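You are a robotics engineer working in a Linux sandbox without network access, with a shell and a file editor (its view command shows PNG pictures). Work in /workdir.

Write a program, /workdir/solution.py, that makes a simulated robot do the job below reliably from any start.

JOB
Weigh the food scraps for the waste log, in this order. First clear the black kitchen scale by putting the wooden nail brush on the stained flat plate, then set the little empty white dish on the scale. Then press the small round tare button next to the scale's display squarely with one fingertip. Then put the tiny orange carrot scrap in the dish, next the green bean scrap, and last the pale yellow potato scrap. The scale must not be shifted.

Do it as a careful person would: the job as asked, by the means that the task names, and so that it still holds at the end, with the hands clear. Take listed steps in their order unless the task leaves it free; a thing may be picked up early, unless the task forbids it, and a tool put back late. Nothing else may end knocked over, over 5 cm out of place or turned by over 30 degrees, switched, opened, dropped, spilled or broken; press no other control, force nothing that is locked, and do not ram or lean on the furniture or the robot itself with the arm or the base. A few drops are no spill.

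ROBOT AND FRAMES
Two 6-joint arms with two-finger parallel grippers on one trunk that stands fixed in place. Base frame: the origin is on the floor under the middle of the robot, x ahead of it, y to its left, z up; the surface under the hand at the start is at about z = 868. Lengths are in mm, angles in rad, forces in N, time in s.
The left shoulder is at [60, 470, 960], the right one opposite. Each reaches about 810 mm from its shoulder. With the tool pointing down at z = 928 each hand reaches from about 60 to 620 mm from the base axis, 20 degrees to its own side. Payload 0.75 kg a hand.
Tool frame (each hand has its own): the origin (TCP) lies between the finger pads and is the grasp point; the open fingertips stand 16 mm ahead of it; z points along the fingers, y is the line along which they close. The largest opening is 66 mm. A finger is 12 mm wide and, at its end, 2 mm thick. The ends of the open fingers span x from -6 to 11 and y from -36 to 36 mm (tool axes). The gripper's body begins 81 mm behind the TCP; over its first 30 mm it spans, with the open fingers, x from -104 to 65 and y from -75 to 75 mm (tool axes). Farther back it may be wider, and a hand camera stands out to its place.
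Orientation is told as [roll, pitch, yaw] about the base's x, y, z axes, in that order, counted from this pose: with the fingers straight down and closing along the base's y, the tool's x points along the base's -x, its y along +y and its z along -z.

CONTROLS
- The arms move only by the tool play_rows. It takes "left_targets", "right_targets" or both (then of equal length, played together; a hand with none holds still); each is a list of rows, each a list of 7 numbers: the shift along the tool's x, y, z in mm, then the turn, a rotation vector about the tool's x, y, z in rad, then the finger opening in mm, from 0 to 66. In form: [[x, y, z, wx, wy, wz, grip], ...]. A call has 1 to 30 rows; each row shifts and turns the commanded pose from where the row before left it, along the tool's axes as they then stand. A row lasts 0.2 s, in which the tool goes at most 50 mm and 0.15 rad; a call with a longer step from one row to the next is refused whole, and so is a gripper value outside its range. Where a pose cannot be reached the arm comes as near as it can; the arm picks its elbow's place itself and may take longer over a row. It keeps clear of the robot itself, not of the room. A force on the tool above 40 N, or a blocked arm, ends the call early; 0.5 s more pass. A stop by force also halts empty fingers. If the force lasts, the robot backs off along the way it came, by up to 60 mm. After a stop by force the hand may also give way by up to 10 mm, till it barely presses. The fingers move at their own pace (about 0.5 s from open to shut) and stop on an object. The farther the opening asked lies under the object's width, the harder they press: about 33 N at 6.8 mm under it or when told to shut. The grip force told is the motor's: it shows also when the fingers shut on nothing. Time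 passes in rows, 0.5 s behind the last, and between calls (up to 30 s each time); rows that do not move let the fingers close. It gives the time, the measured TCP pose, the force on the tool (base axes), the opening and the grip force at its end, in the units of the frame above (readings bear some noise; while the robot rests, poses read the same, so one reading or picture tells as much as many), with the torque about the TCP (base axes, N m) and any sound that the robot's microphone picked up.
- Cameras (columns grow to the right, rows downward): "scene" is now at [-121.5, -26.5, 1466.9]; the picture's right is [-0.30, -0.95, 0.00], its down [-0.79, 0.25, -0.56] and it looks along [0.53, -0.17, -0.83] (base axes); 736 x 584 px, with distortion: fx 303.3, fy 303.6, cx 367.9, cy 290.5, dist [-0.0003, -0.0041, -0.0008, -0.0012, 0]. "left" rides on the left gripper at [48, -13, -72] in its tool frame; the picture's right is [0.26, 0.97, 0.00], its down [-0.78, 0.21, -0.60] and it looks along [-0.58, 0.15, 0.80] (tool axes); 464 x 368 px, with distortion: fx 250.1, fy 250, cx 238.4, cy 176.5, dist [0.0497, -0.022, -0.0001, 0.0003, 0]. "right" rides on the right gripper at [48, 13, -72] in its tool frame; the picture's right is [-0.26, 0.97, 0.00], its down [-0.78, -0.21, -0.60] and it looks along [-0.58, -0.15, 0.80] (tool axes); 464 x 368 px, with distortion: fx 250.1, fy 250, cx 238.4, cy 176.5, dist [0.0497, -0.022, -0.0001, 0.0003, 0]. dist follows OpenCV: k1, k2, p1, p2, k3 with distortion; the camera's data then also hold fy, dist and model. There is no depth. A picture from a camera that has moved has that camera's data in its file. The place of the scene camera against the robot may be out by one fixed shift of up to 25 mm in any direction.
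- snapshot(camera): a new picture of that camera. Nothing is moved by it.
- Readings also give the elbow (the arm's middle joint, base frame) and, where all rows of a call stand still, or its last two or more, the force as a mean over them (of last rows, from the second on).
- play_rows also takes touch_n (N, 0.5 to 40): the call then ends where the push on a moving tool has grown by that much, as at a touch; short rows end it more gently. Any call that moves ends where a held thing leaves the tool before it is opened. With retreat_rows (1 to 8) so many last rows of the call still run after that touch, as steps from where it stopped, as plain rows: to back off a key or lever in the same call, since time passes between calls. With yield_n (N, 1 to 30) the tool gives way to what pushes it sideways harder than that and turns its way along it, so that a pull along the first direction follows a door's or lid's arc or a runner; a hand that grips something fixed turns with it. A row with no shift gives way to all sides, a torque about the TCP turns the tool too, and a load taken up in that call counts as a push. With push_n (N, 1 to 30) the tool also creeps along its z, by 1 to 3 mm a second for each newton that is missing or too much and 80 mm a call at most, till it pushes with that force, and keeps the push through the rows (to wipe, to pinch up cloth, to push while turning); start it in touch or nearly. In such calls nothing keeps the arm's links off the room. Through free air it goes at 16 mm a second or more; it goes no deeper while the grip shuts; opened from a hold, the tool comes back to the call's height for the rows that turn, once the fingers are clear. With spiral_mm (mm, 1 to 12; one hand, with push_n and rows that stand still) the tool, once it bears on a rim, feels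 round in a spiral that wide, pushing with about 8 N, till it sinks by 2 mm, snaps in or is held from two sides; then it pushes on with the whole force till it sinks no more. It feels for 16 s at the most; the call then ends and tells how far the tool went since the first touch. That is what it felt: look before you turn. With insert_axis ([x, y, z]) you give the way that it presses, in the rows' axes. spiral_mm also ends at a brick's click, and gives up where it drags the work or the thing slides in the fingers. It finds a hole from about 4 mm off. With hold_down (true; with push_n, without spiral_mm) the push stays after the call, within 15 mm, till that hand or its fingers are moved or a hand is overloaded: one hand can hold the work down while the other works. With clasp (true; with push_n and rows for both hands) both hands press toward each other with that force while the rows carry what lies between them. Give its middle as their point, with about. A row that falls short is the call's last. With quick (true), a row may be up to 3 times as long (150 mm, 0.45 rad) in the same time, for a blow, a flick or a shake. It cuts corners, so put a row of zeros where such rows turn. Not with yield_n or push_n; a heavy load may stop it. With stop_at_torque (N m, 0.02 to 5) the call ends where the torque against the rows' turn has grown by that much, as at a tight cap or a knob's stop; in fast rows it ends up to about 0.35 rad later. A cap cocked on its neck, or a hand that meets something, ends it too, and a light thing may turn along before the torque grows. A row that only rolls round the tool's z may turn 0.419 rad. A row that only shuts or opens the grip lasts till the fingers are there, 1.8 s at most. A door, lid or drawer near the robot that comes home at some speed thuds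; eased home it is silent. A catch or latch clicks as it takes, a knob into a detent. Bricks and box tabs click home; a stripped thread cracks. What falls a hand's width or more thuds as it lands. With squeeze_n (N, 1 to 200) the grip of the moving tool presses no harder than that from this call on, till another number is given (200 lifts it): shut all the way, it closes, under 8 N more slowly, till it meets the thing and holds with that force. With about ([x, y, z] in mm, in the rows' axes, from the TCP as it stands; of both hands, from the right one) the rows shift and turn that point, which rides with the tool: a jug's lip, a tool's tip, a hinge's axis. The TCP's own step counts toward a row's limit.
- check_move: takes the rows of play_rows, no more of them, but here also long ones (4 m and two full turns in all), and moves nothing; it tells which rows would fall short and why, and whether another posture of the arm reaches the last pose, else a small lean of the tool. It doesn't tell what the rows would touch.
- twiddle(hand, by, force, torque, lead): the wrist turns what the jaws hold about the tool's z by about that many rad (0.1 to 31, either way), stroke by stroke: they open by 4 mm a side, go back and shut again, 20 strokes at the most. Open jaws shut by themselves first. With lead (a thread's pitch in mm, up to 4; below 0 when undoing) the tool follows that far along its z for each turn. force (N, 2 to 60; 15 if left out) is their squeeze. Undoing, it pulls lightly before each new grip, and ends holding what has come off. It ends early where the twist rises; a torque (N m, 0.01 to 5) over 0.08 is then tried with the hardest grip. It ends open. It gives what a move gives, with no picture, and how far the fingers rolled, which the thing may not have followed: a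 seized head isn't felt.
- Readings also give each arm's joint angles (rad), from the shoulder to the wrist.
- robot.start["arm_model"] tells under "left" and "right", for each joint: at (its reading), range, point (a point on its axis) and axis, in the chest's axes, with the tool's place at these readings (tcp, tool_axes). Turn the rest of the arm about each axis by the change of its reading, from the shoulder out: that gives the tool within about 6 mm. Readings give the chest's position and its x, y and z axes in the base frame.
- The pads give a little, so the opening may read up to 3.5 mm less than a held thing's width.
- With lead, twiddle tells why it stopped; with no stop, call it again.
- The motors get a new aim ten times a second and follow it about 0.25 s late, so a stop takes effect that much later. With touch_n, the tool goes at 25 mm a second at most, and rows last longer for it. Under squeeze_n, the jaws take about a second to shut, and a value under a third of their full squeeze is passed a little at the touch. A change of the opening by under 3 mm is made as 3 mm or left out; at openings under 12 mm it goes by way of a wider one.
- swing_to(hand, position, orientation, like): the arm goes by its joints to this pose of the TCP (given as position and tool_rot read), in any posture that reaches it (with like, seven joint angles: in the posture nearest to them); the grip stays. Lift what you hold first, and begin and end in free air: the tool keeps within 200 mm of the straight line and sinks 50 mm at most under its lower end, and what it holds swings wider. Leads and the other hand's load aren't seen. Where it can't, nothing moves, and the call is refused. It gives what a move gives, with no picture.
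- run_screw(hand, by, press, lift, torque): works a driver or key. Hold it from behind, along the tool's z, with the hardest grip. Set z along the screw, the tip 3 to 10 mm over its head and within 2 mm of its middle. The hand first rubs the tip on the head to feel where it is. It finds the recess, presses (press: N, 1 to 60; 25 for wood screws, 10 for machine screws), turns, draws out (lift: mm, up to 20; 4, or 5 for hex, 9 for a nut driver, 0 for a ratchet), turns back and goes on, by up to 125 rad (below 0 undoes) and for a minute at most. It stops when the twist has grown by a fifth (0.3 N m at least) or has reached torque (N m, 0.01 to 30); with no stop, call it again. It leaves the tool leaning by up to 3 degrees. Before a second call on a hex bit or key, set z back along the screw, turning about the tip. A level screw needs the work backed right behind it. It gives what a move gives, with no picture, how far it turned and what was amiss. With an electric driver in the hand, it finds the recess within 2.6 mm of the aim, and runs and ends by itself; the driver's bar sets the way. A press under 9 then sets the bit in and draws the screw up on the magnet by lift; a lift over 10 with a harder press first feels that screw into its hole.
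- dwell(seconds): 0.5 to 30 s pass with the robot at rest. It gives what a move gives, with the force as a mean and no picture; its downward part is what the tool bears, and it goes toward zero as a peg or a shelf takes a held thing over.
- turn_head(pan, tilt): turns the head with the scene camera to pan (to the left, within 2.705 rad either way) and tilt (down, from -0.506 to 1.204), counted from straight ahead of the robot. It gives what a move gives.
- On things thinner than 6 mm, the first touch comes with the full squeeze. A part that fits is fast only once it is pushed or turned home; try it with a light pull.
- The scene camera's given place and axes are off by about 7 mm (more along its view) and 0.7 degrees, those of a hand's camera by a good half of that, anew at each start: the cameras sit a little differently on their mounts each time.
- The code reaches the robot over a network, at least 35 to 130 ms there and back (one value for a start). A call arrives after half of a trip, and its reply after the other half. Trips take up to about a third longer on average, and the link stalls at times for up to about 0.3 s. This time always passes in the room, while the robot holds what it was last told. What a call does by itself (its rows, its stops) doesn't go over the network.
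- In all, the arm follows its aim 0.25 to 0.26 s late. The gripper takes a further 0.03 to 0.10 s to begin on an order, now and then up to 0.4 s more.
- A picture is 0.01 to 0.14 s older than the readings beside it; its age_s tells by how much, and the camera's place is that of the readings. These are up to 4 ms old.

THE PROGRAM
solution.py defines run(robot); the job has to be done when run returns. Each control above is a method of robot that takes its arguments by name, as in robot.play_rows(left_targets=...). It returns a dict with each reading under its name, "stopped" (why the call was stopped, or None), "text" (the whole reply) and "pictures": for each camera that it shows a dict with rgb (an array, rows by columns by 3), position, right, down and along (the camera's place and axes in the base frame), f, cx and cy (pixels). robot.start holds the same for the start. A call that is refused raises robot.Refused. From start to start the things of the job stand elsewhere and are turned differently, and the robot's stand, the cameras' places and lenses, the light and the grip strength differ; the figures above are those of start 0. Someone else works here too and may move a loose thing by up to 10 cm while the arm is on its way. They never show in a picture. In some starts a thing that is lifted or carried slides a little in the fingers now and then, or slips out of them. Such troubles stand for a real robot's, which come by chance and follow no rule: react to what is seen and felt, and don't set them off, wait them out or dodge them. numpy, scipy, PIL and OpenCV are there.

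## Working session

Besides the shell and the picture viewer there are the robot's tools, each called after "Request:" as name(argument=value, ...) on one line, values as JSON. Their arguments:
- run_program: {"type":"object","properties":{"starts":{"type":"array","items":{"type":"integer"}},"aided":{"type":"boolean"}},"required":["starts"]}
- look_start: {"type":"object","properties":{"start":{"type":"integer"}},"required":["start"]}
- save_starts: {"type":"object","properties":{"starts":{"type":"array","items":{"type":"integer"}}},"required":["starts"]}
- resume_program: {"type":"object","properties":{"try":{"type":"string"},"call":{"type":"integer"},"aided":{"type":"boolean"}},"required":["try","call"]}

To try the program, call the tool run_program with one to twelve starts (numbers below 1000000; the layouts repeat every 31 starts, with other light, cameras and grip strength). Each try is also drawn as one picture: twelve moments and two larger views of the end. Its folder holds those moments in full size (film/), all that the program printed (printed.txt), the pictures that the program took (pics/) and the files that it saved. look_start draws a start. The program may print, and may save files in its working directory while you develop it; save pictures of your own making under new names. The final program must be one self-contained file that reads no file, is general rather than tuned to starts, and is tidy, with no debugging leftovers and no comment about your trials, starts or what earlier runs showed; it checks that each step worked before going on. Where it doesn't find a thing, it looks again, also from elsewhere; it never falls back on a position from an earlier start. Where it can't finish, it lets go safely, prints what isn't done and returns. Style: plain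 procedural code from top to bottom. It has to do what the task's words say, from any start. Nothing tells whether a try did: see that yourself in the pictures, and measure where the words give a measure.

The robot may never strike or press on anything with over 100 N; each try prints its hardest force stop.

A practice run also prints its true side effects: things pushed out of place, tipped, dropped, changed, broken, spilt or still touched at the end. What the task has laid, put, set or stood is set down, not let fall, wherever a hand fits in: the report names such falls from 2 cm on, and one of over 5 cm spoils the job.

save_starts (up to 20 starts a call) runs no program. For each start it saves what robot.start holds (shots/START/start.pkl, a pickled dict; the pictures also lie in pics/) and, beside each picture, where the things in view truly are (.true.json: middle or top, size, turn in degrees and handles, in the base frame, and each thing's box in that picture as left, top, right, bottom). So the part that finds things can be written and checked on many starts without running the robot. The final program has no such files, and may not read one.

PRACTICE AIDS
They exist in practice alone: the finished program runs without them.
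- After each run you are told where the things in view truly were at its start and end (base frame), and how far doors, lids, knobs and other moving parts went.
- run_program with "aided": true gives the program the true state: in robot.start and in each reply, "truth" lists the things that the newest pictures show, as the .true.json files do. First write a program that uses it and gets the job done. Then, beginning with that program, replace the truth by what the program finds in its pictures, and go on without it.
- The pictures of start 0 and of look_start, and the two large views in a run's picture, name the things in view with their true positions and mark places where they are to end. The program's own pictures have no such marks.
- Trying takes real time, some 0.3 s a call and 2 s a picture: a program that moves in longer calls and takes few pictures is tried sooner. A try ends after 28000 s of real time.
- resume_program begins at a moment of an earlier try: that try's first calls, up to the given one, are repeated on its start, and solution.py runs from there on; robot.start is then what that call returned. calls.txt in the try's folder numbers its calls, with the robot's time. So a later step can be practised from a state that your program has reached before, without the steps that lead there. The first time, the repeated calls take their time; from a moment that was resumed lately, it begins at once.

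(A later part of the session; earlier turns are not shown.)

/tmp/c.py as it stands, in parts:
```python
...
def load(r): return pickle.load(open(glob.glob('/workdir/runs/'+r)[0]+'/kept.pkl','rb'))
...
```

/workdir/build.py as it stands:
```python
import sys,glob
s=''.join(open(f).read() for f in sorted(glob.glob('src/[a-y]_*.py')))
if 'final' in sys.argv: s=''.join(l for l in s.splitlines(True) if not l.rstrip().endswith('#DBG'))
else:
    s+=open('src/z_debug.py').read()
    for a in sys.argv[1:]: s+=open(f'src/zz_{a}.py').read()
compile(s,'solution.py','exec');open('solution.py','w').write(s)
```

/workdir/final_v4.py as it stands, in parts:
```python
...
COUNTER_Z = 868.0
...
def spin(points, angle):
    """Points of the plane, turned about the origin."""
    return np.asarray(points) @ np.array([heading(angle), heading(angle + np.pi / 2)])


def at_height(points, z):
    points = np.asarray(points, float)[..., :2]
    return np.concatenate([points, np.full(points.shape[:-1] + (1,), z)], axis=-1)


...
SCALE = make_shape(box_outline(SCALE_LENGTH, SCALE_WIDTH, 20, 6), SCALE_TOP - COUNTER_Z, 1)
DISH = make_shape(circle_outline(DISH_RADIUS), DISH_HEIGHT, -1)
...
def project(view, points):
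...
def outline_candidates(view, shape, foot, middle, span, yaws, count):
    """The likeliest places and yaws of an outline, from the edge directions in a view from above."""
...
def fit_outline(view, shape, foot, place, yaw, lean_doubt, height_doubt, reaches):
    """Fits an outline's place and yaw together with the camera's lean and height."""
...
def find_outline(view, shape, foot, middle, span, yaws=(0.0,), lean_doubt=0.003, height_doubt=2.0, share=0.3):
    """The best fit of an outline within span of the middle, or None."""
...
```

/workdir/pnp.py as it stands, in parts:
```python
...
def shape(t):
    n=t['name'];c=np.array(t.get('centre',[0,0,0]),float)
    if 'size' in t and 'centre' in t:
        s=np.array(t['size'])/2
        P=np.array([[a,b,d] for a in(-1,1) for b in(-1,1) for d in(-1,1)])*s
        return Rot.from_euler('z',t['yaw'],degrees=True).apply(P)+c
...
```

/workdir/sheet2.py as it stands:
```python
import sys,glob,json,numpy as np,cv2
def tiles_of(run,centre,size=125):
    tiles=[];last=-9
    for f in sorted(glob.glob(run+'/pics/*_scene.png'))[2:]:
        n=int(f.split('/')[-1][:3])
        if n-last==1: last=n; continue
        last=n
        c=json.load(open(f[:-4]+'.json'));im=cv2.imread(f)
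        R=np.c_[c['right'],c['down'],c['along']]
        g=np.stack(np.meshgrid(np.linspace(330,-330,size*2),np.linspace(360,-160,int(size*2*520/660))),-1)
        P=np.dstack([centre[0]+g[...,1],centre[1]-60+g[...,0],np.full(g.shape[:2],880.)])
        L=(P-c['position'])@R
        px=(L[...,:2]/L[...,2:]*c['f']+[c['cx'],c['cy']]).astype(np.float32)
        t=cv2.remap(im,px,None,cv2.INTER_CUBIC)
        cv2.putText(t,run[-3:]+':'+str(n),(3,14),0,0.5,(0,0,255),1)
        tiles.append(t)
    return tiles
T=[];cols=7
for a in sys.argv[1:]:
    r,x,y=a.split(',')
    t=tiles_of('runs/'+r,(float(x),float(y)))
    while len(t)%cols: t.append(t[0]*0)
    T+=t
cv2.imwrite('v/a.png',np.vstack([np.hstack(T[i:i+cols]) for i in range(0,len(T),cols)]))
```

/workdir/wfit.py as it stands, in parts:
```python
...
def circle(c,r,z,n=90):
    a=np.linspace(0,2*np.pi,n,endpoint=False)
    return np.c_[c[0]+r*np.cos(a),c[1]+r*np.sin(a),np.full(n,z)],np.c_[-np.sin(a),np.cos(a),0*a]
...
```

View /workdir/v/a.png

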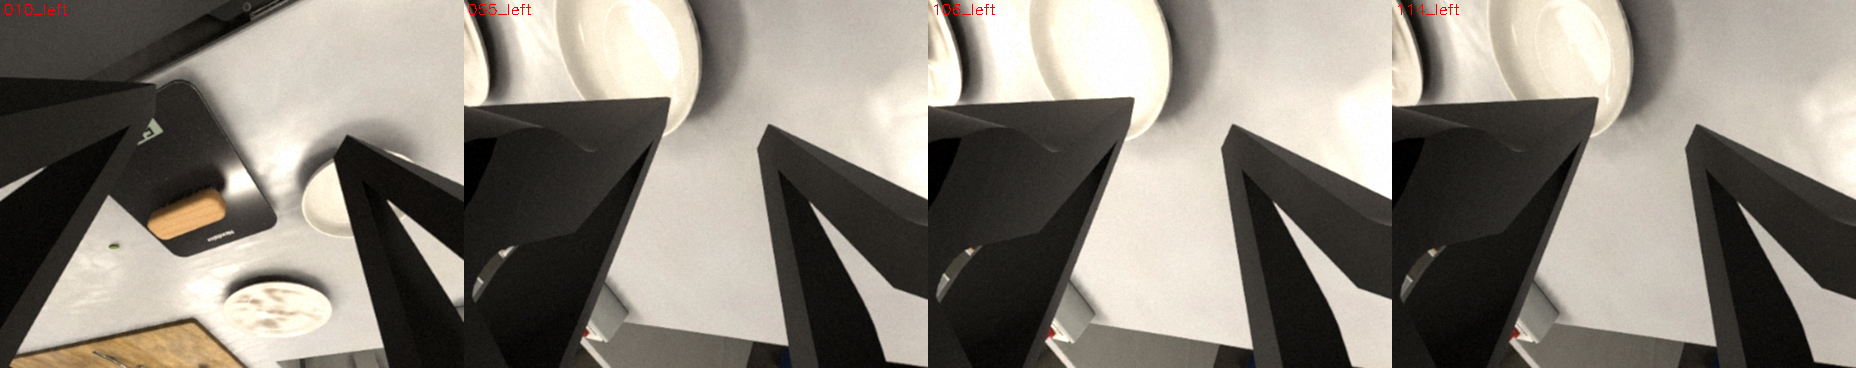

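```bash
cd /workdir && python3 sheet2.py 041_start2044,397,-50 041_start2030,343,-40; ls runs/041_start2044/pics | grep -v json | sed 's/.png//' | tr '\n' ' '; echo; ls runs/041_start2030/pics | grep -v json | sed 's/.png//' | tr '\n' ' '; grep -v "play_rows$\|snapshot$" runs/041_start2030/calls.txt | head
```

```text
000_left 000_right 000_scene 005_scene 008_left 010_left 014_right 017_right 020_scene 021_scene 024_right 026_right 033_scene 049_scene 050_scene 051_scene 055_left 057_left 092_scene 095_right 098_right 117_right 121_scene 122_scene 123_scene 125_right 129_right 131_right 145_right 155_right 188_right 190_right 194_scene 195_scene 197_right 200_right 202_right 223_right 227_right 229_right 249_right 253_right 285_right 287_scene 289_right 298_scene 299_scene 300_scene 302_right 306_right 308_right 324_right 330_right 351_right 353_scene 354_scene 355_scene 357_right 360_right 362_right 376_right 381_right 398_right 400_scene 401_scene 402_scene 404_right 
000_left 000_right 000_scene 005_scene 008_left 010_left 014_right 017_right 020_scene 021_scene 024_right 026_right 033_scene 054_scene 055_scene 056_scene 060_left 062_left 099_scene 102_right 105_right 125_right 129_scene 130_scene 131_scene 133_right 137_right 139_right 152_right 159_right 180_right 182_scene 183_scene 184_scene 186_right 189_right 191_right 207_right 212_right 232_right 234_scene 235_scene 236_scene 238_right 241_right 243_right 256_right 261_right 279_right 281_scene 282_scene 283_scene 285_right 3 9.8 s turn_head
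```

View /workdir/v/a.png

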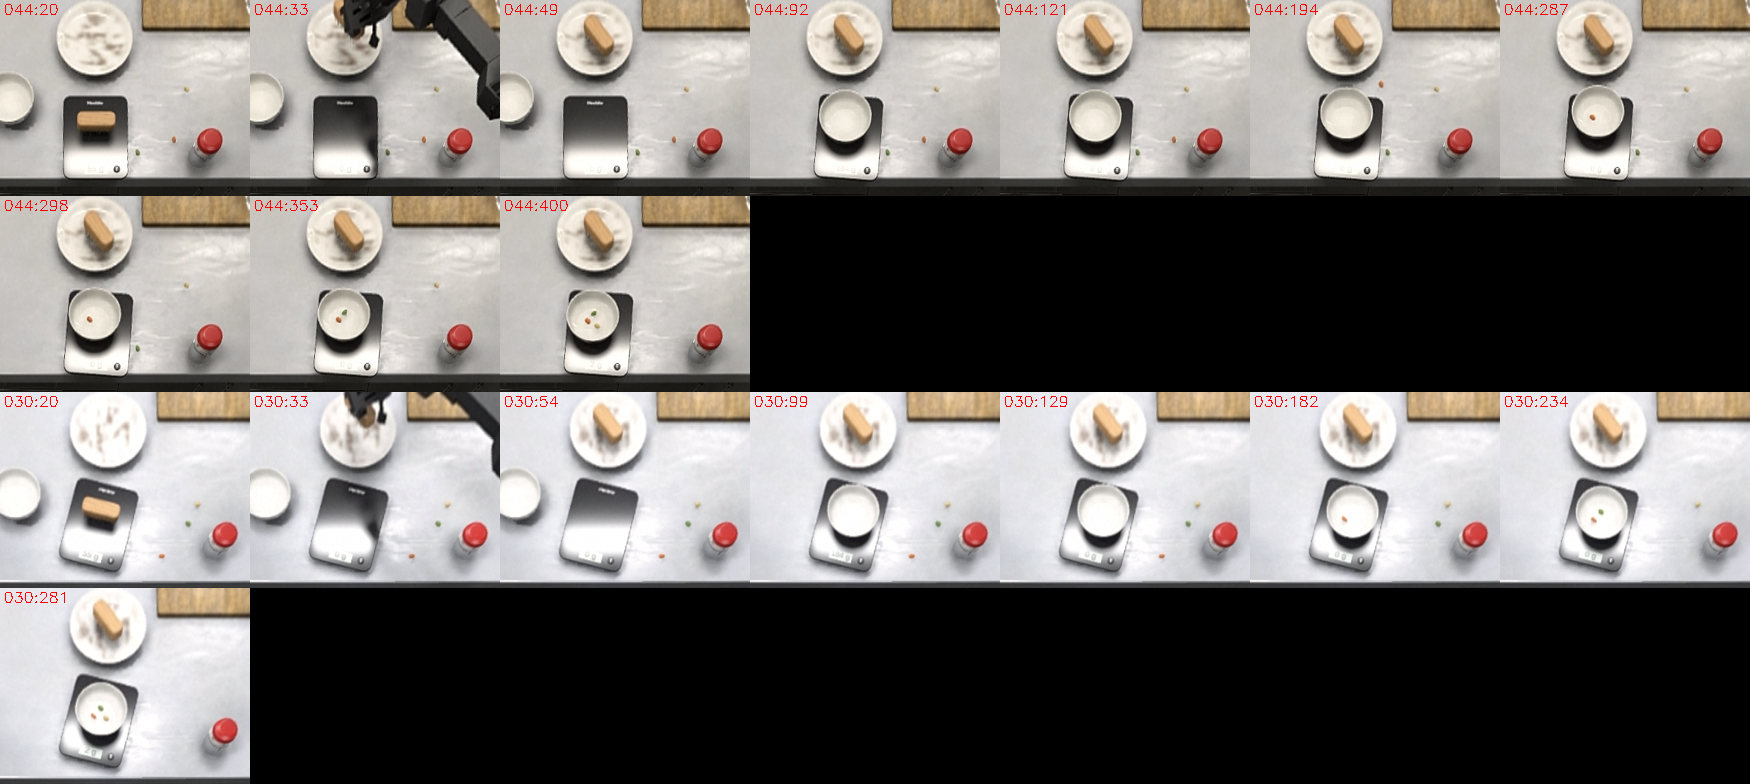

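```bash
cd /workdir && python3 build.py && sed -n 44,82p runs/041_start2044/calls.txt | tr '\n' ';'
```

```text
44 87.7 s play_rows;45 87.7 s snapshot;46 90.0 s play_rows;47 90.8 s play_rows;48 91.5 s play_rows;49 92.3 s play_rows;50 93.1 s play_rows;51 94.4 s play_rows;52 96.8 s play_rows;53 101.6 s play_rows;54 103.4 s play_rows;55 104.2 s play_rows;56 104.9 s play_rows;57 105.7 s play_rows;58 106.5 s play_rows;59 107.2 s play_rows;60 108.0 s play_rows;61 108.7 s play_rows;62 109.5 s play_rows;63 110.2 s play_rows;64 111.0 s play_rows;65 111.7 s play_rows;66 112.5 s play_rows;67 113.2 s play_rows;68 114.0 s play_rows;69 114.8 s play_rows;70 116.3 s play_rows;71 118.7 s play_rows;72 120.3 s play_rows;73 125.9 s play_rows;74 125.9 s snapshot;75 131.0 s play_rows;76 132.2 s play_rows;77 132.3 s snapshot;78 134.3 s play_rows;79 134.3 s snapshot;80 135.9 s play_rows;81 136.7 s play_rows;82 137.4 s play_rows;
```

Request:
run_program(starts=[2015,2044,2030,2025], aided=true)

```text
start 2015: the program ran to its end; ended at 195 s after 100 calls; force stops 0; side effects: none; picture: runs/042_start2015/film.png
truly, at the start (base frame, mm): nail brush middle [342.0, -137.0, 903.0], turned -86.0 degrees; used plate middle [640.0, -128.0, 878.0], turned 53.0 degrees; tablet dish middle [407.0, 52.0, 883.0], turned -166.0 degrees; kitchen scale pan top [342.0, -137.0, 886.0], turned -86.0 degrees; kitchen scale tare button middle [242.0, -199.0, 887.0], slid to -0.0 (shut 0.0, open 2.0); carrot scrap middle [324.0, -388.0, 871.0], turned 53.0 degrees; bean scrap middle [388.0, -303.0, 871.0], turned 76.0 degrees; potato scrap middle [405.0, -484.0, 871.0], turned 180.0 degrees; kitchen scale middle [324.0, -138.0, 877.0], turned -86.0 degrees; dial middle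 [290.0, -454.0, 916.0], turned to 0.0 degrees (shut 0.0, open 355.0); kitchen timer middle [290.0, -454.0, 885.0], turned -90.0 degrees
truly, at the end (base frame, mm): nail brush middle [636.0, -127.0, 891.0], turned -149.0 degrees; used plate middle [640.0, -128.0, 878.0], turned 53.0 degrees; tablet dish middle [407.0, 52.0, 883.0], turned -166.0 degrees; kitchen scale pan top [342.0, -137.0, 886.0], turned -86.0 degrees; kitchen scale tare button middle [242.0, -199.0, 887.0], slid to -0.0 (shut 0.0, open 2.0); carrot scrap middle [324.0, -388.0, 871.0], turned 53.0 degrees; potato scrap middle [405.0, -484.0, 871.0], turned 180.0 degrees; kitchen scale middle [324.0, -138.0, 877.0], turned -86.0 degrees; dial middle [290.0, -454.0, 916.0], turned to 0.0 degrees (shut 0.0, open 355.0); kitchen timer middle [290.0, -454.0, 885.0], turned -90.0 degrees
truly, parts that move: kitchen scale tare button slides from 0 (shut) to 2 (open) mm: -0 at the start, -0 to -0 on the way, -0 at the end; dial turns from 0 (shut) to 355 (open) degrees: 0 at the start, 0 to 0 on the way, 0 at the end; top bench drawer unit drawer slides from 0 (shut) to 475 (open) mm: 0 at the start, 0 to 0 on the way, 0 at the end; second bench drawer unit drawer slides from 0 (shut) to 475 (open) mm: 0 at the start, 0 to 0 on the way, 0 at the end; red stop button slides from 0 (shut) to 4 (open) mm: -0 at the start, -0 to -0 on the way, -0 at the end; green wash button slides from 0 (shut) to 4 (open) mm: -0 at the start, -0 to -0 on the way, -0 at the end
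Stopped: the dish does not stay on the scale. Not done: dish on the scale, tare, carrot scrap in the dish, bean scrap in the dish, potato scrap in the dish, last check.

start 2044: the program ran to its end; ended at 462 s after 348 calls; force stops 0; side effects: none; picture: runs/042_start2044/film.png
truly, at the start (base frame, mm): nail brush middle [415.0, -50.0, 903.0], turned -90.0 degrees; used plate middle [658.0, -48.0, 878.0], turned 84.0 degrees; tablet dish middle [491.0, 174.0, 883.0], turned -19.0 degrees; kitchen scale pan top [415.0, -50.0, 886.0], turned -90.0 degrees; kitchen scale tare button middle [311.0, -105.0, 887.0], slid to -0.0 (shut 0.0, open 2.0); carrot scrap middle [403.0, -261.0, 871.0], turned 5.0 degrees; bean scrap middle [368.0, -164.0, 871.0], turned 22.0 degrees; potato scrap middle [539.0, -296.0, 871.0], turned -152.0 degrees; kitchen scale middle [397.0, -50.0, 877.0], turned -90.0 degrees; dial middle [357.0, -330.0, 916.0], turned to 0.0 degrees (shut 0.0, open 355.0); kitchen timer middle [357.0, -330.0, 885.0], turned -90.0 degrees
truly, at the end (base frame, mm): nail brush middle [653.0, -53.0, 891.0], turned -142.0 degrees; used plate middle [658.0, -48.0, 878.0], turned 84.0 degrees; tablet dish middle [425.0, -43.0, 901.0], turned -41.0 degrees; kitchen scale pan top [415.0, -50.0, 886.0], turned -90.0 degrees; kitchen scale tare button middle [311.0, -105.0, 887.0], slid to -0.0 (shut 0.0, open 2.0); kitchen scale middle [397.0, -50.0, 877.0], turned -90.0 degrees; dial middle [357.0, -330.0, 916.0], turned to 0.0 degrees (shut 0.0, open 355.0); kitchen timer middle [357.0, -330.0, 885.0], turned -90.0 degrees
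truly, parts that move: kitchen scale tare button slides from 0 (shut) to 2 (open) mm: -0 at the start, -0 to 2 on the way, -0 at the end; dial turns from 0 (shut) to 355 (open) degrees: 0 at the start, 0 to 0 on the way, 0 at the end; top bench drawer unit drawer slides from 0 (shut) to 475 (open) mm: 0 at the start, 0 to 0 on the way, 0 at the end; second bench drawer unit drawer slides from 0 (shut) to 475 (open) mm: 0 at the start, 0 to 0 on the way, 0 at the end; red stop button slides from 0 (shut) to 4 (open) mm: -0 at the start, -0 to -0 on the way, -0 at the end; green wash button slides from 0 (shut) to 4 (open) mm: -0 at the start, -0 to -0 on the way, -0 at the end; belt switch turns from 0 (shut) to 50 (open) degrees: 0 at the start, 0 to 0 on the way, 0 at the end; third bench drawer unit drawer slides from 0 (shut) to 475 (open) mm: 0 at the start, 0 to 0 on the way, 0 at the end
Done: the brush is on the plate, the scale is tared and the three scraps are in the dish.

start 2030: the program ran to its end; ended at 377 s after 261 calls; force stops 0; side effects: none; picture: runs/042_start2030/film.png
truly, at the start (base frame, mm): nail brush middle [360.0, -45.0, 903.0], turned -105.0 degrees; used plate middle [591.0, -65.0, 878.0], turned 178.0 degrees; tablet dish middle [416.0, 175.0, 883.0], turned 100.0 degrees; kitchen scale pan top [360.0, -45.0, 886.0], turned -105.0 degrees; kitchen scale tare button middle [246.0, -72.0, 887.0], slid to -0.0 (shut 0.0, open 2.0); carrot scrap middle [269.0, -211.0, 871.0], turned -81.0 degrees; bean scrap middle [356.0, -282.0, 871.0], turned -136.0 degrees; potato scrap middle [408.0, -309.0, 871.0], turned 111.0 degrees; kitchen scale middle [343.0, -40.0, 877.0], turned -105.0 degrees; dial middle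 [290.0, -352.0, 916.0], turned to 0.0 degrees (shut 0.0, open 355.0); kitchen timer middle [290.0, -352.0, 885.0], turned -90.0 degrees; top bench drawer unit drawer middle [468.0, 200.0, 744.0], slid to 0.0 (shut 0.0, open 475.0)
truly, at the end (base frame, mm): nail brush middle [593.0, -63.0, 891.0], turned -142.0 degrees; used plate middle [591.0, -65.0, 878.0], turned 178.0 degrees; tablet dish middle [347.0, -41.0, 901.0], turned 76.0 degrees; kitchen scale pan top [360.0, -45.0, 886.0], turned -105.0 degrees; kitchen scale tare button middle [246.0, -72.0, 887.0], slid to -0.0 (shut 0.0, open 2.0); bean scrap middle [364.0, -44.0, 897.0], turned -127.0 degrees; potato scrap middle [338.0, -54.0, 897.0], turned 58.0 degrees; kitchen scale middle [343.0, -40.0, 877.0], turned -105.0 degrees; dial middle [290.0, -352.0, 916.0], turned to 0.0 degrees (shut 0.0, open 355.0); kitchen timer middle [290.0, -352.0, 885.0], turned -90.0 degrees
truly, parts that move: kitchen scale tare button slides from 0 (shut) to 2 (open) mm: -0 at the start, -0 to 2 on the way, -0 at the end; dial turns from 0 (shut) to 355 (open) degrees: 0 at the start, 0 to 0 on the way, 0 at the end; top bench drawer unit drawer slides from 0 (shut) to 475 (open) mm: 0 at the start, 0 to 0 on the way, 0 at the end; second bench drawer unit drawer slides from 0 (shut) to 475 (open) mm: 0 at the start, 0 to 0 on the way, 0 at the end; red stop button slides from 0 (shut) to 4 (open) mm: -0 at the start, -0 to -0 on the way, -0 at the end; green wash button slides from 0 (shut) to 4 (open) mm: -0 at the start, -0 to -0 on the way, -0 at the end; left bench cupboard door turns from 0 (shut) to 108 (open) degrees: 0 at the start, 0 to 0 on the way, 0 at the end
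Done: the brush is on the plate, the scale is tared and the three scraps are in the dish.

start 2025: the program ran to its end; ended at 357 s after 250 calls; force stops 0; side effects: bean scrap was let fall 4 cm into its place; picture: runs/042_start2025/film.png
truly, at the start (base frame, mm): nail brush middle [348.0, 22.0, 903.0], turned -90.0 degrees; used plate middle [605.0, 40.0, 878.0], turned 102.0 degrees; tablet dish middle [381.0, 270.0, 883.0], turned 101.0 degrees; kitchen scale pan top [348.0, 22.0, 886.0], turned -90.0 degrees; kitchen scale tare button middle [244.0, -33.0, 887.0], slid to -0.0 (shut 0.0, open 2.0); carrot scrap middle [446.0, -157.0, 871.0], turned -57.0 degrees; bean scrap middle [299.0, -170.0, 871.0], turned 119.0 degrees; kitchen scale middle [330.0, 22.0, 877.0], turned -90.0 degrees; dial middle [290.0, -258.0, 916.0], turned to 0.0 degrees (shut 0.0, open 355.0); kitchen timer middle [290.0, -258.0, 885.0], turned -90.0 degrees; top bench drawer unit drawer middle [468.0, 150.0, 744.0], slid to 0.0 (shut 0.0, open 475.0)
truly, at the end (base frame, mm): nail brush middle [598.0, 42.0, 891.0], turned -39.0 degrees; used plate middle [605.0, 40.0, 878.0], turned 102.0 degrees; tablet dish middle [352.0, 22.0, 901.0], turned 72.0 degrees; kitchen scale pan top [348.0, 22.0, 886.0], turned -90.0 degrees; kitchen scale tare button middle [244.0, -33.0, 887.0], slid to -0.0 (shut 0.0, open 2.0); carrot scrap middle [371.0, 29.0, 897.0], turned -92.0 degrees; bean scrap middle [312.0, 15.0, 897.0], turned 117.0 degrees; potato scrap middle [346.0, 45.0, 897.0], turned -31.0 degrees; kitchen scale middle [330.0, 22.0, 877.0], turned -90.0 degrees; dial middle [290.0, -258.0, 916.0], turned to 0.0 degrees (shut 0.0, open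 355.0); kitchen timer middle [290.0, -258.0, 885.0], turned -90.0 degrees
truly, parts that move: kitchen scale tare button slides from 0 (shut) to 2 (open) mm: -0 at the start, -0 to 2 on the way, -0 at the end; dial turns from 0 (shut) to 355 (open) degrees: 0 at the start, 0 to 0 on the way, 0 at the end; top bench drawer unit drawer slides from 0 (shut) to 475 (open) mm: 0 at the start, 0 to 0 on the way, 0 at the end; second bench drawer unit drawer slides from 0 (shut) to 475 (open) mm: 0 at the start, 0 to 0 on the way, 0 at the end; green wash button slides from 0 (shut) to 4 (open) mm: -0 at the start, -0 to -0 on the way, -0 at the end; red stop button slides from 0 (shut) to 4 (open) mm: -0 at the start, -0 to -0 on the way, -0 at the end; belt switch turns from 0 (shut) to 50 (open) degrees: 0 at the start, 0 to 0 on the way, 0 at the end; main switch turns from 0 (shut) to 90 (open) degrees: 0 at the start, 0 to 0 on the way, 0 at the end
Done: the brush is on the plate, the scale is tared and the three scraps are in the dish.
```

```bash
cd /workdir && grep "^0" runs/042_start2015/log.txt | cut -c1-170 | head -18; echo; grep -n "dish plan" -A32 runs/042_start2044/log.txt | cut -d- -f2- | cut -c1-165 | head -50
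```

```text
0 #4 6s scale [ 309.4 -128.7] 4.32 -14.35 0.83 
0 #6 12s mount left 1.00 [-8.8 -0.4  8.7] [ 0.2  0.1 -0.4] 
0 #8 15s adopt left q 0.75 share 0.54 lean [-1.1 -0.7 -5. ] shift [-14.4  -4.4  -2.3] vs truth [  0.2 -13.7  -2.3] dyaw 9.28 
0 #11 24s mount right 1.00 [-5.6 -2.3  5.6] [-0.2 -0.5  0.2] 
0 #13 28s adopt right q 0.97 share 0.84 lean [-0.3  0.6 -1.7] shift [-11.5   7.6   3.2] vs truth [ 3.1 -1.7  3.2] dyaw 6.05 
0 #16 32s plate e[-3.9 -0.8] brush e[ 4.3 -1.9] apart 289.95 
0 #16 32s brush plan right [95.3 30. ] 4 1.97 
0 #18 39s brush seen (e[6.7 0. ] 94.26 889.29 0.97) 
0 #20 42s brush seen (e[ 6.1 -0.7] 93.54 889.76 0.97) 
0 #23 46s brush grip 35.00 [-0.3 -1.3 -1.2] 
0 #26 53s plate again ([ 1.1 -0.9] 0.86 0.86) 
0 #35 61s touch right at 907.7 in 912.76 878.76 steps [ 0.3  2.4  1.1  1.5 -0.1 -0.  -0. ] trail 9.07 push 9.30 12.20 
0 #43 73s plate e[-3.7 -1. ] brush e[ 1.1 -2.7] apart 1.05 
0 #44 73s dish e[-6.4 -3.6] 868.00 off pan 194.06 
0 #44 73s dish plan left -50.16 53.99 
0 #47 80s dish seen None 
0 #51 88s dish e[-6.6 -3.7] 868.00 off pan 193.91 
0 #51 88s dish plan left -50.18 53.99 

34.98 80.41 
2 #50 84s play left 3 [ 256.6  517.5 1120.5] [-1.1  1.7 -3.7] [-0.8, -0.4, -1.6] 33.90  
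2 #51 89s play left 19 [381.  218.9 985.5] [-0.5  2.8  4. ] [-3.3, 3.3, 3.6] 33.90  
1 #51 89s moved left travel [360.1 235.7 996.8] err [-1.5  3.2 -1.8] [-0.1  0.2 -0.1] tries 1 
1 #52 89s pic 14 left take_dish 
0 #52 89s dish seen (e[ 0.9 -8.1] 0.56) 
0 #52 89s adopt left q 1.00 share 0.56 lean [-4.3 -1.1  1.3] shift [-21.9  17.2   0.8] vs truth [-2.3 -1.3  0.8] dyaw 0.01 
2 #53 92s play left 12 [431.  216.6 929.2] [-5.1  0.6  1.4] [-13.3, 8.0, 0.9] 33.90  
1 #53 92s moved left take_dish [406.6 234.6 934.4] err [-2.6 -0.3 -3. ] [-0.2  0.6  0. ] tries 1 
1 #54 92s pic 15 left take_dish 
0 #54 92s dish still None 
2 #55 94s play left 3 [431.  216.6 929.2] [-3.7 -0.1  1.8] [-9.1, 4.9, 1.5] 22.10  
2 #56 96s play left 9 [410.4 228.5 997.3] [ -1.3   0.7 -13.5] [0.9, -0.7, -10.6] 22.10  
1 #56 96s moved left let_go [387.2 247.2 984.4] err [ 0.  -0.8  0.2] [-0.4  0.3 -0. ] tries 1 
2 #57 98s play left 4 [ 408.5  227.8 1030.6] [  0.5   0.  -13.4] [0.6, -1.8, -10.5] 22.10  
1 #57 98s moved left rise [ 387.2  246.4 1018. ] err [-0.1 -1.4  0. ] [-0.7  0.3 -0.3] tries 1 
2 #58 102s play left 19 [ 258.5  517.7 1124.7] [ 1.   1.5 -7.7] [1.9, 0.7, -9.5] 22.10  
1 #58 102s moved left park [ 238.2  534.2 1120.9] err [-0.6  2.2 -3.1] [-1.1  0.2  0. ] tries 1 
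1 #59 102s pic 16 scene search 
0 #59 102s dish e[-4.4 -3.2] 868.00 off pan 212.94 
35.77 79.34 
2 #60 104s play left 3 [ 258.5  517.7 1124.7] [ 0.5  1.9 -6.4] [4.9, -0.3, -3.7] 33.90  
2 #61 109s play left 21 [453.4 159.4 994.8] [-2.5  4.2  2.2] [-12.6, 11.8, -3.7] 33.90  
1 #61 109s moved left travel [429.7 178.7 996.8] err [-0.6  2.1  1. ] [-0.2  0.1 -0.3] tries 1 
1 #62 109s pic 17 left take_dish 
0 #62 109s dish seen (e[-0.4 -8.7] 0.59) 
0 #62 109s adopt left q 1.00 share 0.59 lean [-4.6 -1.2  1.3] shift [-21.9  17.2   1.4] vs truth [-2.3 -1.3  1.4] dyaw 0.01 
2 #63 113s play left 13 [499.9 155.9 929.9] [-4.8  0.5  2.6] [-15.3, 9.7, -0.9] 33.90  
1 #63 113s moved left take_dish [474.1 174.9 934.4] err [-0.8 -1.3 -0.5] [-0.6  0.3  0.1] tries 1 
1 #64 113s pic 18 left take_dish 
0 #64 113s dish still ([-3.8 -2.3] 0.42) 
2 #65 115s play left 7 [513.7 147.2 899. ] [-3.9  1.8  1.8] [-14.4, 10.7, 1.2] 33.90  
1 #65 115s moved left take_dish [487.  165.6 903.2] err [ 1.   0.6 -1. ] [-0.4  0.   0.2] tries 1 
2 #66 116s play left 1 [513.7 147.2 897.5] [-3.3  1.6  3.6] [-9.2, 6.9, 2.5] 33.90  
2 #67 117s play left 1 [513.7 147.2 896. ] [-2.9  1.1  3.2] [-11.1, 9.0, 2.1] 33.90  
2 #68 118s play left 1 [513.7 147.2 894.5] [-2.5  0.9  3.3] [-10.9, 8.6, 1.9] 33.90  
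0 #68 118s no touch left 899.23 steps [-0.3  1.9  1.4] 
1 #69 118s pic 19 left take_dish 
2 #70 119s play left 3 [513.7 147.2 894.5] [-1.9  0.9  1.8] [-12.0, 9.2, 1.4] 8.20  
0 #70 119s dish grip 8.20 [-1.5  0.2  1.1] 
2 #71 121s play left 9 [512.6 145.4 966.5] [ -2.3   0.8 -26.3] [-0.4, -0.1, -12.3] 8.20  
1 #71 121s moved left rise [489.9 165.3 947.7] err [-1.5 -1.9 -6.1] [-0.1  1.  -0.2] tries 1 
2 #72 123s play left 3 [511.5 145.4 972.3] [ -2.4   1.7 -26.2] [-0.3, -0.5, -11.9] 8.20  
1 #72 123s moved left rise [488.4 163.4 947.7] err [-1.2  0.9 -0.2] [-0.   0.2  0.1] tries 1 
2 #73 127s play left 19 [385.5   5.5 944. ] [-1.6  3.8  0.3] [-12.0, 18.0, -2.5] 7.20  
1 #73 127s moved left carry [363.2  24.1 947.7] err [-1.1  2.3 -2. ] [0.3 0.4 0.2] tries 1 
1 #74 127s pic 20 left put_dish 
1 #75 127s pic 21 scene put_dish 
0 #75 127s dish carried [418.0, -46.0, 932.0] tilt 2 z [914.0, 950.0] 
2 #76 129s play left 6 [382.3  10.1 919.7] [ 0.9 -0.5  8. ] [1.5, -2.1, 5.2] 7.20  
```

```bash
cd /workdir && cat > solution.py <<'E'
def run(robot):
    print(robot.start.get('left_position'), robot.start.get('left_grip_width'), robot.start.get('left_contact_force'), robot.start.get('stopped'))
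    r = robot.snapshot(camera="left")
    r = robot.snapshot(camera="scene")
    for t in r.get('truth', []):
        if t['name'] in ('tablet dish', 'kitchen scale'): print({k: v for k, v in t.items() if k in ('name', 'centre', 'tilt', 'foot_top_z', 'turn', 'yaw')})
E
```

```text
(no output)
```

Request:
resume_program(try="041_start2044", call=52, aided=true)

```text
start 2044: the program ran to its end; ended at 97 s after 2 calls; force stops 0; side effects: tablet dish is still touched; picture: runs/043_start2044/film.png
truly, at the start (base frame, mm): nail brush middle [415.0, -50.0, 903.0], turned -90.0 degrees; used plate middle [658.0, -48.0, 878.0], turned 84.0 degrees; tablet dish middle [491.0, 174.0, 883.0], turned -19.0 degrees; kitchen scale pan top [415.0, -50.0, 886.0], turned -90.0 degrees; kitchen scale tare button middle [311.0, -105.0, 887.0], slid to -0.0 (shut 0.0, open 2.0); carrot scrap middle [403.0, -261.0, 871.0], turned 5.0 degrees; bean scrap middle [368.0, -164.0, 871.0], turned 22.0 degrees; potato scrap middle [539.0, -296.0, 871.0], turned -152.0 degrees; kitchen scale middle [397.0, -50.0, 877.0], turned -90.0 degrees; dial middle [357.0, -330.0, 916.0], turned to 0.0 degrees (shut 0.0, open 355.0); kitchen timer middle [357.0, -330.0, 885.0], turned -90.0 degrees
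truly, at the end (base frame, mm): nail brush middle [649.0, -58.0, 891.0], turned -143.0 degrees; used plate middle [658.0, -48.0, 878.0], turned 84.0 degrees; tablet dish middle [483.0, 173.0, 899.0], turned -18.0 degrees; kitchen scale pan top [415.0, -50.0, 886.0], turned -90.0 degrees; kitchen scale tare button middle [311.0, -105.0, 887.0], slid to -0.0 (shut 0.0, open 2.0); carrot scrap middle [403.0, -261.0, 871.0], turned 5.0 degrees; kitchen scale middle [397.0, -50.0, 877.0], turned -90.0 degrees; top bench drawer unit drawer middle [568.0, 150.0, 744.0], slid to 0.0 (shut 0.0, open 475.0); dial middle [357.0, -330.0, 916.0], turned to 0.0 degrees (shut 0.0, open 355.0); kitchen timer middle [357.0, -330.0, 885.0], turned -90.0 degrees; second bench drawer unit drawer middle [568.0, 150.0, 609.0], slid to 0.0 (shut 0.0, open 475.0)
truly, parts that move: kitchen scale tare button slides from 0 (shut) to 2 (open) mm: -0 at the start, -0 to -0 on the way, -0 at the end; dial turns from 0 (shut) to 355 (open) degrees: 0 at the start, 0 to 0 on the way, 0 at the end; top bench drawer unit drawer slides from 0 (shut) to 475 (open) mm: 0 at the start, 0 to 0 on the way, 0 at the end; second bench drawer unit drawer slides from 0 (shut) to 475 (open) mm: 0 at the start, 0 to 0 on the way, 0 at the end; third bench drawer unit drawer slides from 0 (shut) to 475 (open) mm: 0 at the start, 0 to 0 on the way, 0 at the end
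[439.7, 205.6, 945.7] 11.8 [-0.2, 0.0, -11.2] None
{'name': 'tablet dish', 'centre': [483.0, 173.0, 899.0], 'yaw': -18.0, 'tilt': 30, 'foot_top_z': [847.0, 951.0]}
{'name': 'kitchen scale', 'centre': [397.0, -50.0, 877.0], 'yaw': -90.0, 'tilt': 0, 'foot_top_z': [868.0, 886.0]}
```

Request:
resume_program(try="041_start2044", call=53, aided=true)

```text
start 2044: the program ran to its end; ended at 102 s after 2 calls; force stops 0; side effects: tablet dish is still touched; picture: runs/044_start2044/film.png
truly, at the start (base frame, mm): nail brush middle [415.0, -50.0, 903.0], turned -90.0 degrees; used plate middle [658.0, -48.0, 878.0], turned 84.0 degrees; tablet dish middle [491.0, 174.0, 883.0], turned -19.0 degrees; kitchen scale pan top [415.0, -50.0, 886.0], turned -90.0 degrees; kitchen scale tare button middle [311.0, -105.0, 887.0], slid to -0.0 (shut 0.0, open 2.0); carrot scrap middle [403.0, -261.0, 871.0], turned 5.0 degrees; bean scrap middle [368.0, -164.0, 871.0], turned 22.0 degrees; potato scrap middle [539.0, -296.0, 871.0], turned -152.0 degrees; kitchen scale middle [397.0, -50.0, 877.0], turned -90.0 degrees; dial middle [357.0, -330.0, 916.0], turned to 0.0 degrees (shut 0.0, open 355.0); kitchen timer middle [357.0, -330.0, 885.0], turned -90.0 degrees
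truly, at the end (base frame, mm): nail brush middle [649.0, -58.0, 891.0], turned -143.0 degrees; used plate middle [658.0, -48.0, 878.0], turned 84.0 degrees; tablet dish middle [424.0, -40.0, 910.0], turned -37.0 degrees; kitchen scale pan top [415.0, -59.0, 886.0], turned -94.0 degrees; kitchen scale tare button middle [307.0, -106.0, 887.0], slid to -0.0 (shut 0.0, open 2.0); carrot scrap middle [403.0, -261.0, 871.0], turned 5.0 degrees; kitchen scale middle [397.0, -58.0, 877.0], turned -94.0 degrees; dial middle [357.0, -330.0, 916.0], turned to 0.0 degrees (shut 0.0, open 355.0); top bench drawer unit drawer middle [568.0, 150.0, 744.0], slid to 0.0 (shut 0.0, open 475.0); kitchen timer middle [357.0, -330.0, 885.0], turned -90.0 degrees; second bench drawer unit drawer middle [568.0, 150.0, 609.0], slid to 0.0 (shut 0.0, open 475.0)
truly, parts that move: kitchen scale tare button slides from 0 (shut) to 2 (open) mm: -0 at the start, -0 to -0 on the way, -0 at the end; dial turns from 0 (shut) to 355 (open) degrees: 0 at the start, 0 to 0 on the way, 0 at the end; top bench drawer unit drawer slides from 0 (shut) to 475 (open) mm: 0 at the start, 0 to 0 on the way, 0 at the end; second bench drawer unit drawer slides from 0 (shut) to 475 (open) mm: 0 at the start, 0 to 0 on the way, 0 at the end
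[383.4, 8.6, 947.0] 1.9 [-11.7, 19.1, -4.2] None
{'name': 'tablet dish', 'centre': [424.0, -40.0, 910.0], 'yaw': -37.0, 'tilt': 16, 'foot_top_z': [872.0, 949.0]}
{'name': 'kitchen scale', 'centre': [397.0, -58.0, 877.0], 'yaw': -94.0, 'tilt': 0, 'foot_top_z': [868.0, 886.0]}
```

```bash
cd /workdir && cat > /tmp/s2.py <<'E'
import glob,re
out=[]
for run in sorted(glob.glob('runs/0*_start*/log.txt')):
    if int(run[5:8])<20: continue
    L=open(run).read().split('\n')
    for i,l in enumerate(L):
        if ' dish grip ' in l:
            w0=float(l.split()[5]);off=re.findall(r'\[(.*?)\]',l)[0].split()
            ws=[];tilt=None;slip=''
            for m in L[i+1:i+25]:
                if ' play ' in m:
                    ws.append(float(re.findall(r'\] ([\d.]+) ',m)[-1]))
                    if 'left the tool' in m: slip='S'
                if 'dish carried' in m:
                    tilt=(re.findall(r'tilt (\d+)',m) or ['?'])[0];break
            if ws: out.append((int(tilt) if tilt and tilt!='?' else -1,'%s:%.1f>%.1f>%.1f%s z%s'%(run[5:-8].replace('_start','/'),w0,ws[0],ws[-1],slip,off[2])))
for t,s in sorted(out): print('t%d'%t,s,end=' | ')
E
python3 /tmp/s2.py; python3 - <<'E'
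import cv2,numpy as np
T=[cv2.imread('/workdir/runs/'+f) for f in ('041_start2044/pics/057_left.png',)]
import glob
for r in ('043','044'):
    T.append(cv2.imread(sorted(glob.glob(f'/workdir/runs/{r}_start2044/pics/*_left.png'))[-1]))
import pickle
K=pickle.load(open('/workdir/runs/042_start2044/kept.pkl','rb'))
T.append(K[20]['rgb'][...,::-1])
cv2.imwrite('/workdir/v/a.png',np.hstack(T))
E
```

```text
t0 024/9:7.3>0.0>0.0S z-0.8 | t0 026/5:8.4>0.0>0.0S z-2.2 | t1 024/22:8.1>7.4>7.4 z-0.4 | t1 025/31:7.2>7.0>7.0 z1.5 | t1 025/38:8.6>12.2>0.0S z1.5 | t1 025/47:7.6>7.6>7.6 z1. | t1 026/5:8.4>8.4>8.4 z-0.5 | t1 028/56:8.5>8.5>8.1 z0.3 | t1 028/58:7.6>7.6>7.2 z-0.8 | t1 028/59:8.2>8.2>8.2 z-1.3 | t1 029/58:7.3>7.3>7.3 z-1.5 | t2 025/37:7.3>7.3>7.3 z-0.4 | t2 025/43:7.1>7.1>7.1 z-1.2 | t2 026/27:7.4>7.4>7.4 z-1.3 | t2 027/34:7.1>7.1>7.1 z-0.2 | t2 027/41:7.8>7.1>7.1 z0.1 | t2 027/50:7.8>7.8>7.8 z-0.8 | t2 028/55:7.5>7.5>7.5 z-0.7 | t2 028/57:8.1>7.9>7.9 z-0.4 | t2 028/60:7.8>7.8>7.8 z0.8 | t2 028/64:7.1>7.1>7.1 z1.7 | t2 029/57:7.0>7.0>7.0 z-0.6 | t2 029/60:7.8>7.8>7.8 z1.5 | t2 040/8:8.6>8.6>8.6 z0.5 | t2 042/2044:8.2>8.2>7.2 z1.1 | t3 023/10:7.6>7.4>7.4 z-1.4 | t3 023/19:8.6>8.4>8.4 z-1.3 | t3 023/4:7.1>7.1>7.1 z-2. | t3 023/9:7.3>7.3>7.3 z0.9 | t3 025/36:7.0>7.0>7.0 z0. | t3 025/45:8.0>7.7>7.7 z-1.2 | t3 026/36:8.3>8.3>7.9 z0.5 | t3 027/44:7.3>7.2>7.2 z-2.8 | t3 027/52:8.1>8.1>8.1 z-0.4 | t3 028/40:8.1>8.1>8.1 z0.2 | t3 028/63:7.8>7.5>7.5 z-1.5 | t4 023/15:8.3>8.3>7.8 z-1.9 | t4 023/19:8.9>8.4>8.4 z0.3 | t4 023/22:8.1>7.8>7.8 z0.9 | t4 024/10:8.0>7.6>7.6 z-0.6 | t4 025/33:7.0>7.0>7.0 z-0.5 | t4 025/42:8.0>7.6>7.6 z-0.8 | t4 026/14:8.1>7.7>7.7 z-0.5 | t4 027/35:7.8>7.8>7.8 z-2.3 | t4 028/32:7.8>7.4>7.4 z-0.2 | t4 028/61:8.3>7.6>7.6 z-0.3 | t4 040/2:7.8>7.7>7.7 z-1.1 | t5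 023/9:8.4>7.8>7.8 z0.6 | t5 024/13:8.2>7.9>7.9 z-0.2 | t5 024/9:7.8>7.6>7.6 z0.2 | t5 025/39:8.6>8.3>8.3 z0.7 | t5 025/51:6.5>6.5>6.5 z-0.6 | t5 026/10:8.0>7.6>7.6 z-0.6 | t5 027/46:8.8>8.6>8.6 z2.4 | t5 027/53:8.0>7.7>7.7 z-0. | t5 040/21:8.2>7.9>7.9 z0.2 | t5 042/2025:7.0>7.0>6.5 z-1.9 | t6 023/19:8.9>8.4>8.4 z0.3 | t6 023/9:8.1>7.6>7.6 z-0.3 | t6 025/49:8.0>7.8>7.8 z1.2 | t6 027/32:7.9>7.6>7.6 z0.4 | t6 027/48:9.4>8.8>8.8 z0.6 | t6 028/62:8.7>8.4>8.4 z0.4 | t6 040/14:8.5>7.7>7.8 z-0.1 | t6 042/2030:8.7>8.4>8.4 z1.4 | t7 024/19:8.4>7.7>7.7 z-0.1 | t7 026/22:8.7>8.1>8.1 z1.2 | t7 027/54:8.7>7.8>7.8 z0.4 | t8 024/1:8.5>7.7>7.7 z1.1 | t8 025/38:8.0>7.8>7.8 z-0.3 | t8 029/62:8.4>7.8>7.8 z0.2 | t8 040/19:8.4>7.7>7.7 z0.3 | t9 040/1076:7.9>7.6>7.6 z1.1 | 
```

View /workdir/v/a.png

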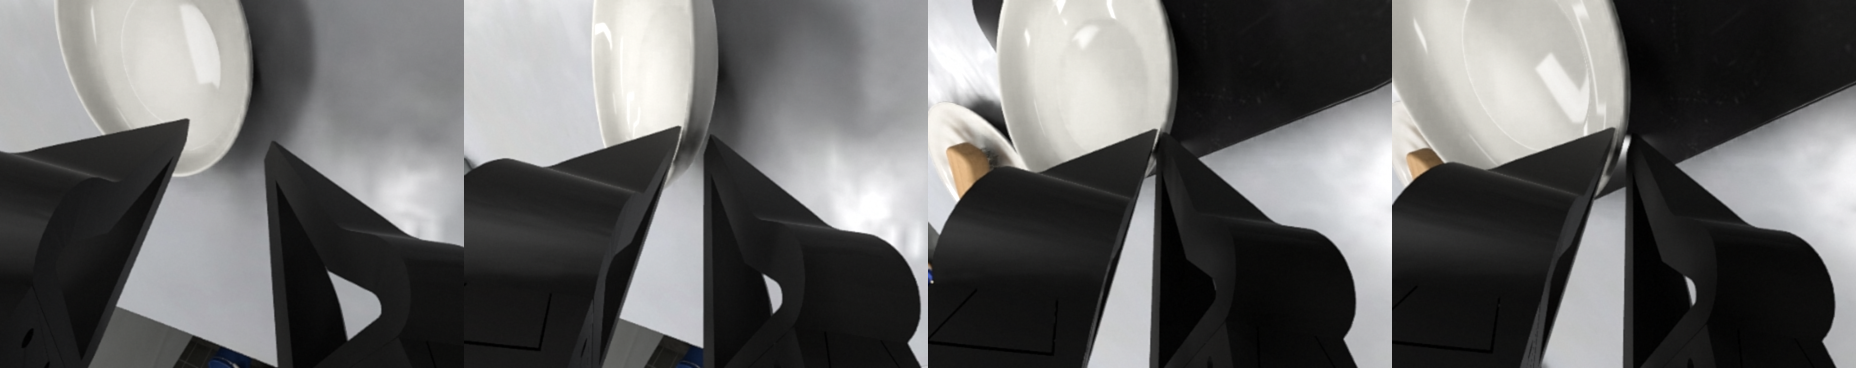

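```bash
cd /workdir && cat > /tmp/q.py <<'E'
import pickle,sys,cv2,numpy as np
sys.path.insert(0,'/workdir')
from final_v4 import *
np.set_printoptions(precision=2,suppress=True)
K=pickle.load(open('runs/042_start2015/kept.pkl','rb'))
def V(k):
    v=SimpleNamespace(**k);v.rgb=v.rgb.astype(np.float32);v.free=v.free.astype(np.float32);v.gray=cv2.GaussianBlur(v.rgb.mean(axis=2),(0,0),0.7);return v
def draw(im,view,shape,foot,place,yaw,col):
    for p in project(view,at_height(place+spin(shape.points,yaw),foot+shape.height)): cv2.circle(im,tuple(np.round(p*2+.5).astype(int)),2,col,-1)
T=[]
k=[k for k in K if k['fn']=='register'][0];v=V(k)
im=cv2.resize(k['rgb'][...,::-1],None,fx=2,fy=2)
place,yaw=np.array([309.4,-128.7]),np.radians(4.32)
for p,y in outline_candidates(v,SCALE,COUNTER_Z,place,70,yaw+np.radians(np.arange(-10,11,2)),4):
    f=fit_outline(v,SCALE,COUNTER_Z,p,y,0.06,10.,(8,6,4,3,2));print(f.place,np.degrees(f.yaw),np.degrees(f.lean),f.shift,f.share,f.quality)
f=find_outline(v,SCALE,COUNTER_Z,place,70,yaw+np.radians(np.arange(-10,11,2)),0.06,10.)
draw(im,f.view,SCALE,COUNTER_Z,f.place,f.yaw,(0,255,0));T.append(im)
k=[k for k in K if k['fn']=='take_dish'][0];v=V(k)
im=cv2.resize(k['rgb'][...,::-1],None,fx=2,fy=2)
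place=np.array(k['truth']['tablet dish']['centre'][:2])-k['offset'][:2]+[-6.4,-3.6]
draw(im,v,DISH,COUNTER_Z,place,0,(0,0,255))
for p,y in outline_candidates(v,DISH,COUNTER_Z,place,50,(0.,),4):
    f=fit_outline(v,DISH,COUNTER_Z,p,y,0.03,6.,(8,6,4,3,2));print(p-place,f.place-place,np.degrees(f.lean),f.shift,f.share,f.quality)
    draw(im,f.view,DISH,COUNTER_Z,f.place,0,(0,255,0))
T.append(im)
cv2.imwrite('v/a.png',np.hstack(T))
E
python3 /tmp/q.py; grep -h "adopt" runs/02[3-9]*/log.txt runs/04*/log.txt | awk '{print $7, $9, $2}' | sort -n | head -14 | tr '\n' '|'
```

```text
[ 340.37 -113.28] 8.412453042623575 [-0.17  0.2   0.  ] [0.   0.   1.12] 0.5158730158730159 0.7065217391304348
[ 333.51 -114.82] 9.309099871088323 [-1.04  0.85  0.  ] [-0.   -0.   -2.24] 0.5634920634920635 0.7802197802197802
[ 340.23 -113.09] 8.337675203065622 [-0.16  0.18  0.  ] [0.   0.   0.97] 0.5158730158730159 0.7142857142857143
[ 305.66 -109.13] 7.76167516624801 [ 4.16 -2.6   0.  ] [ 0.    0.   12.04] 0.30952380952380953 0.4105263157894737
[-28.  -8.] [-32.09  -1.27] [ 0.32 -0.31  0.  ] [-0.   -0.   -2.95] 0.13333333333333333 0.34285714285714286
[-6. -8.] [ 4.5 -9.2] [ 1.04 -0.43  0.  ] [0.   0.   2.12] 0.2222222222222222 0.6896551724137931
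[-38. -10.] [-24.98 -16.97] [-0.16  0.17  0.  ] [0.   0.   0.36] 0.06666666666666667 0.2
[-18.  -2.] [-35.01   0.29] [0.71 0.19 0.  ] [-0.   -0.   -3.07] 0.13333333333333333 0.3333333333333333
0.65 0.52 #348|0.66 0.53 #194|0.71 0.48 #257|0.72 0.37 #166|0.75 0.54 #8|0.78 0.42 #63|0.79 0.46 #8|0.80 0.36 #45|0.80 0.46 #554|0.83 0.51 #331|0.83 0.54 #149|0.83 0.78 #13|0.84 0.49 #285|0.85 0.58 #125|
```

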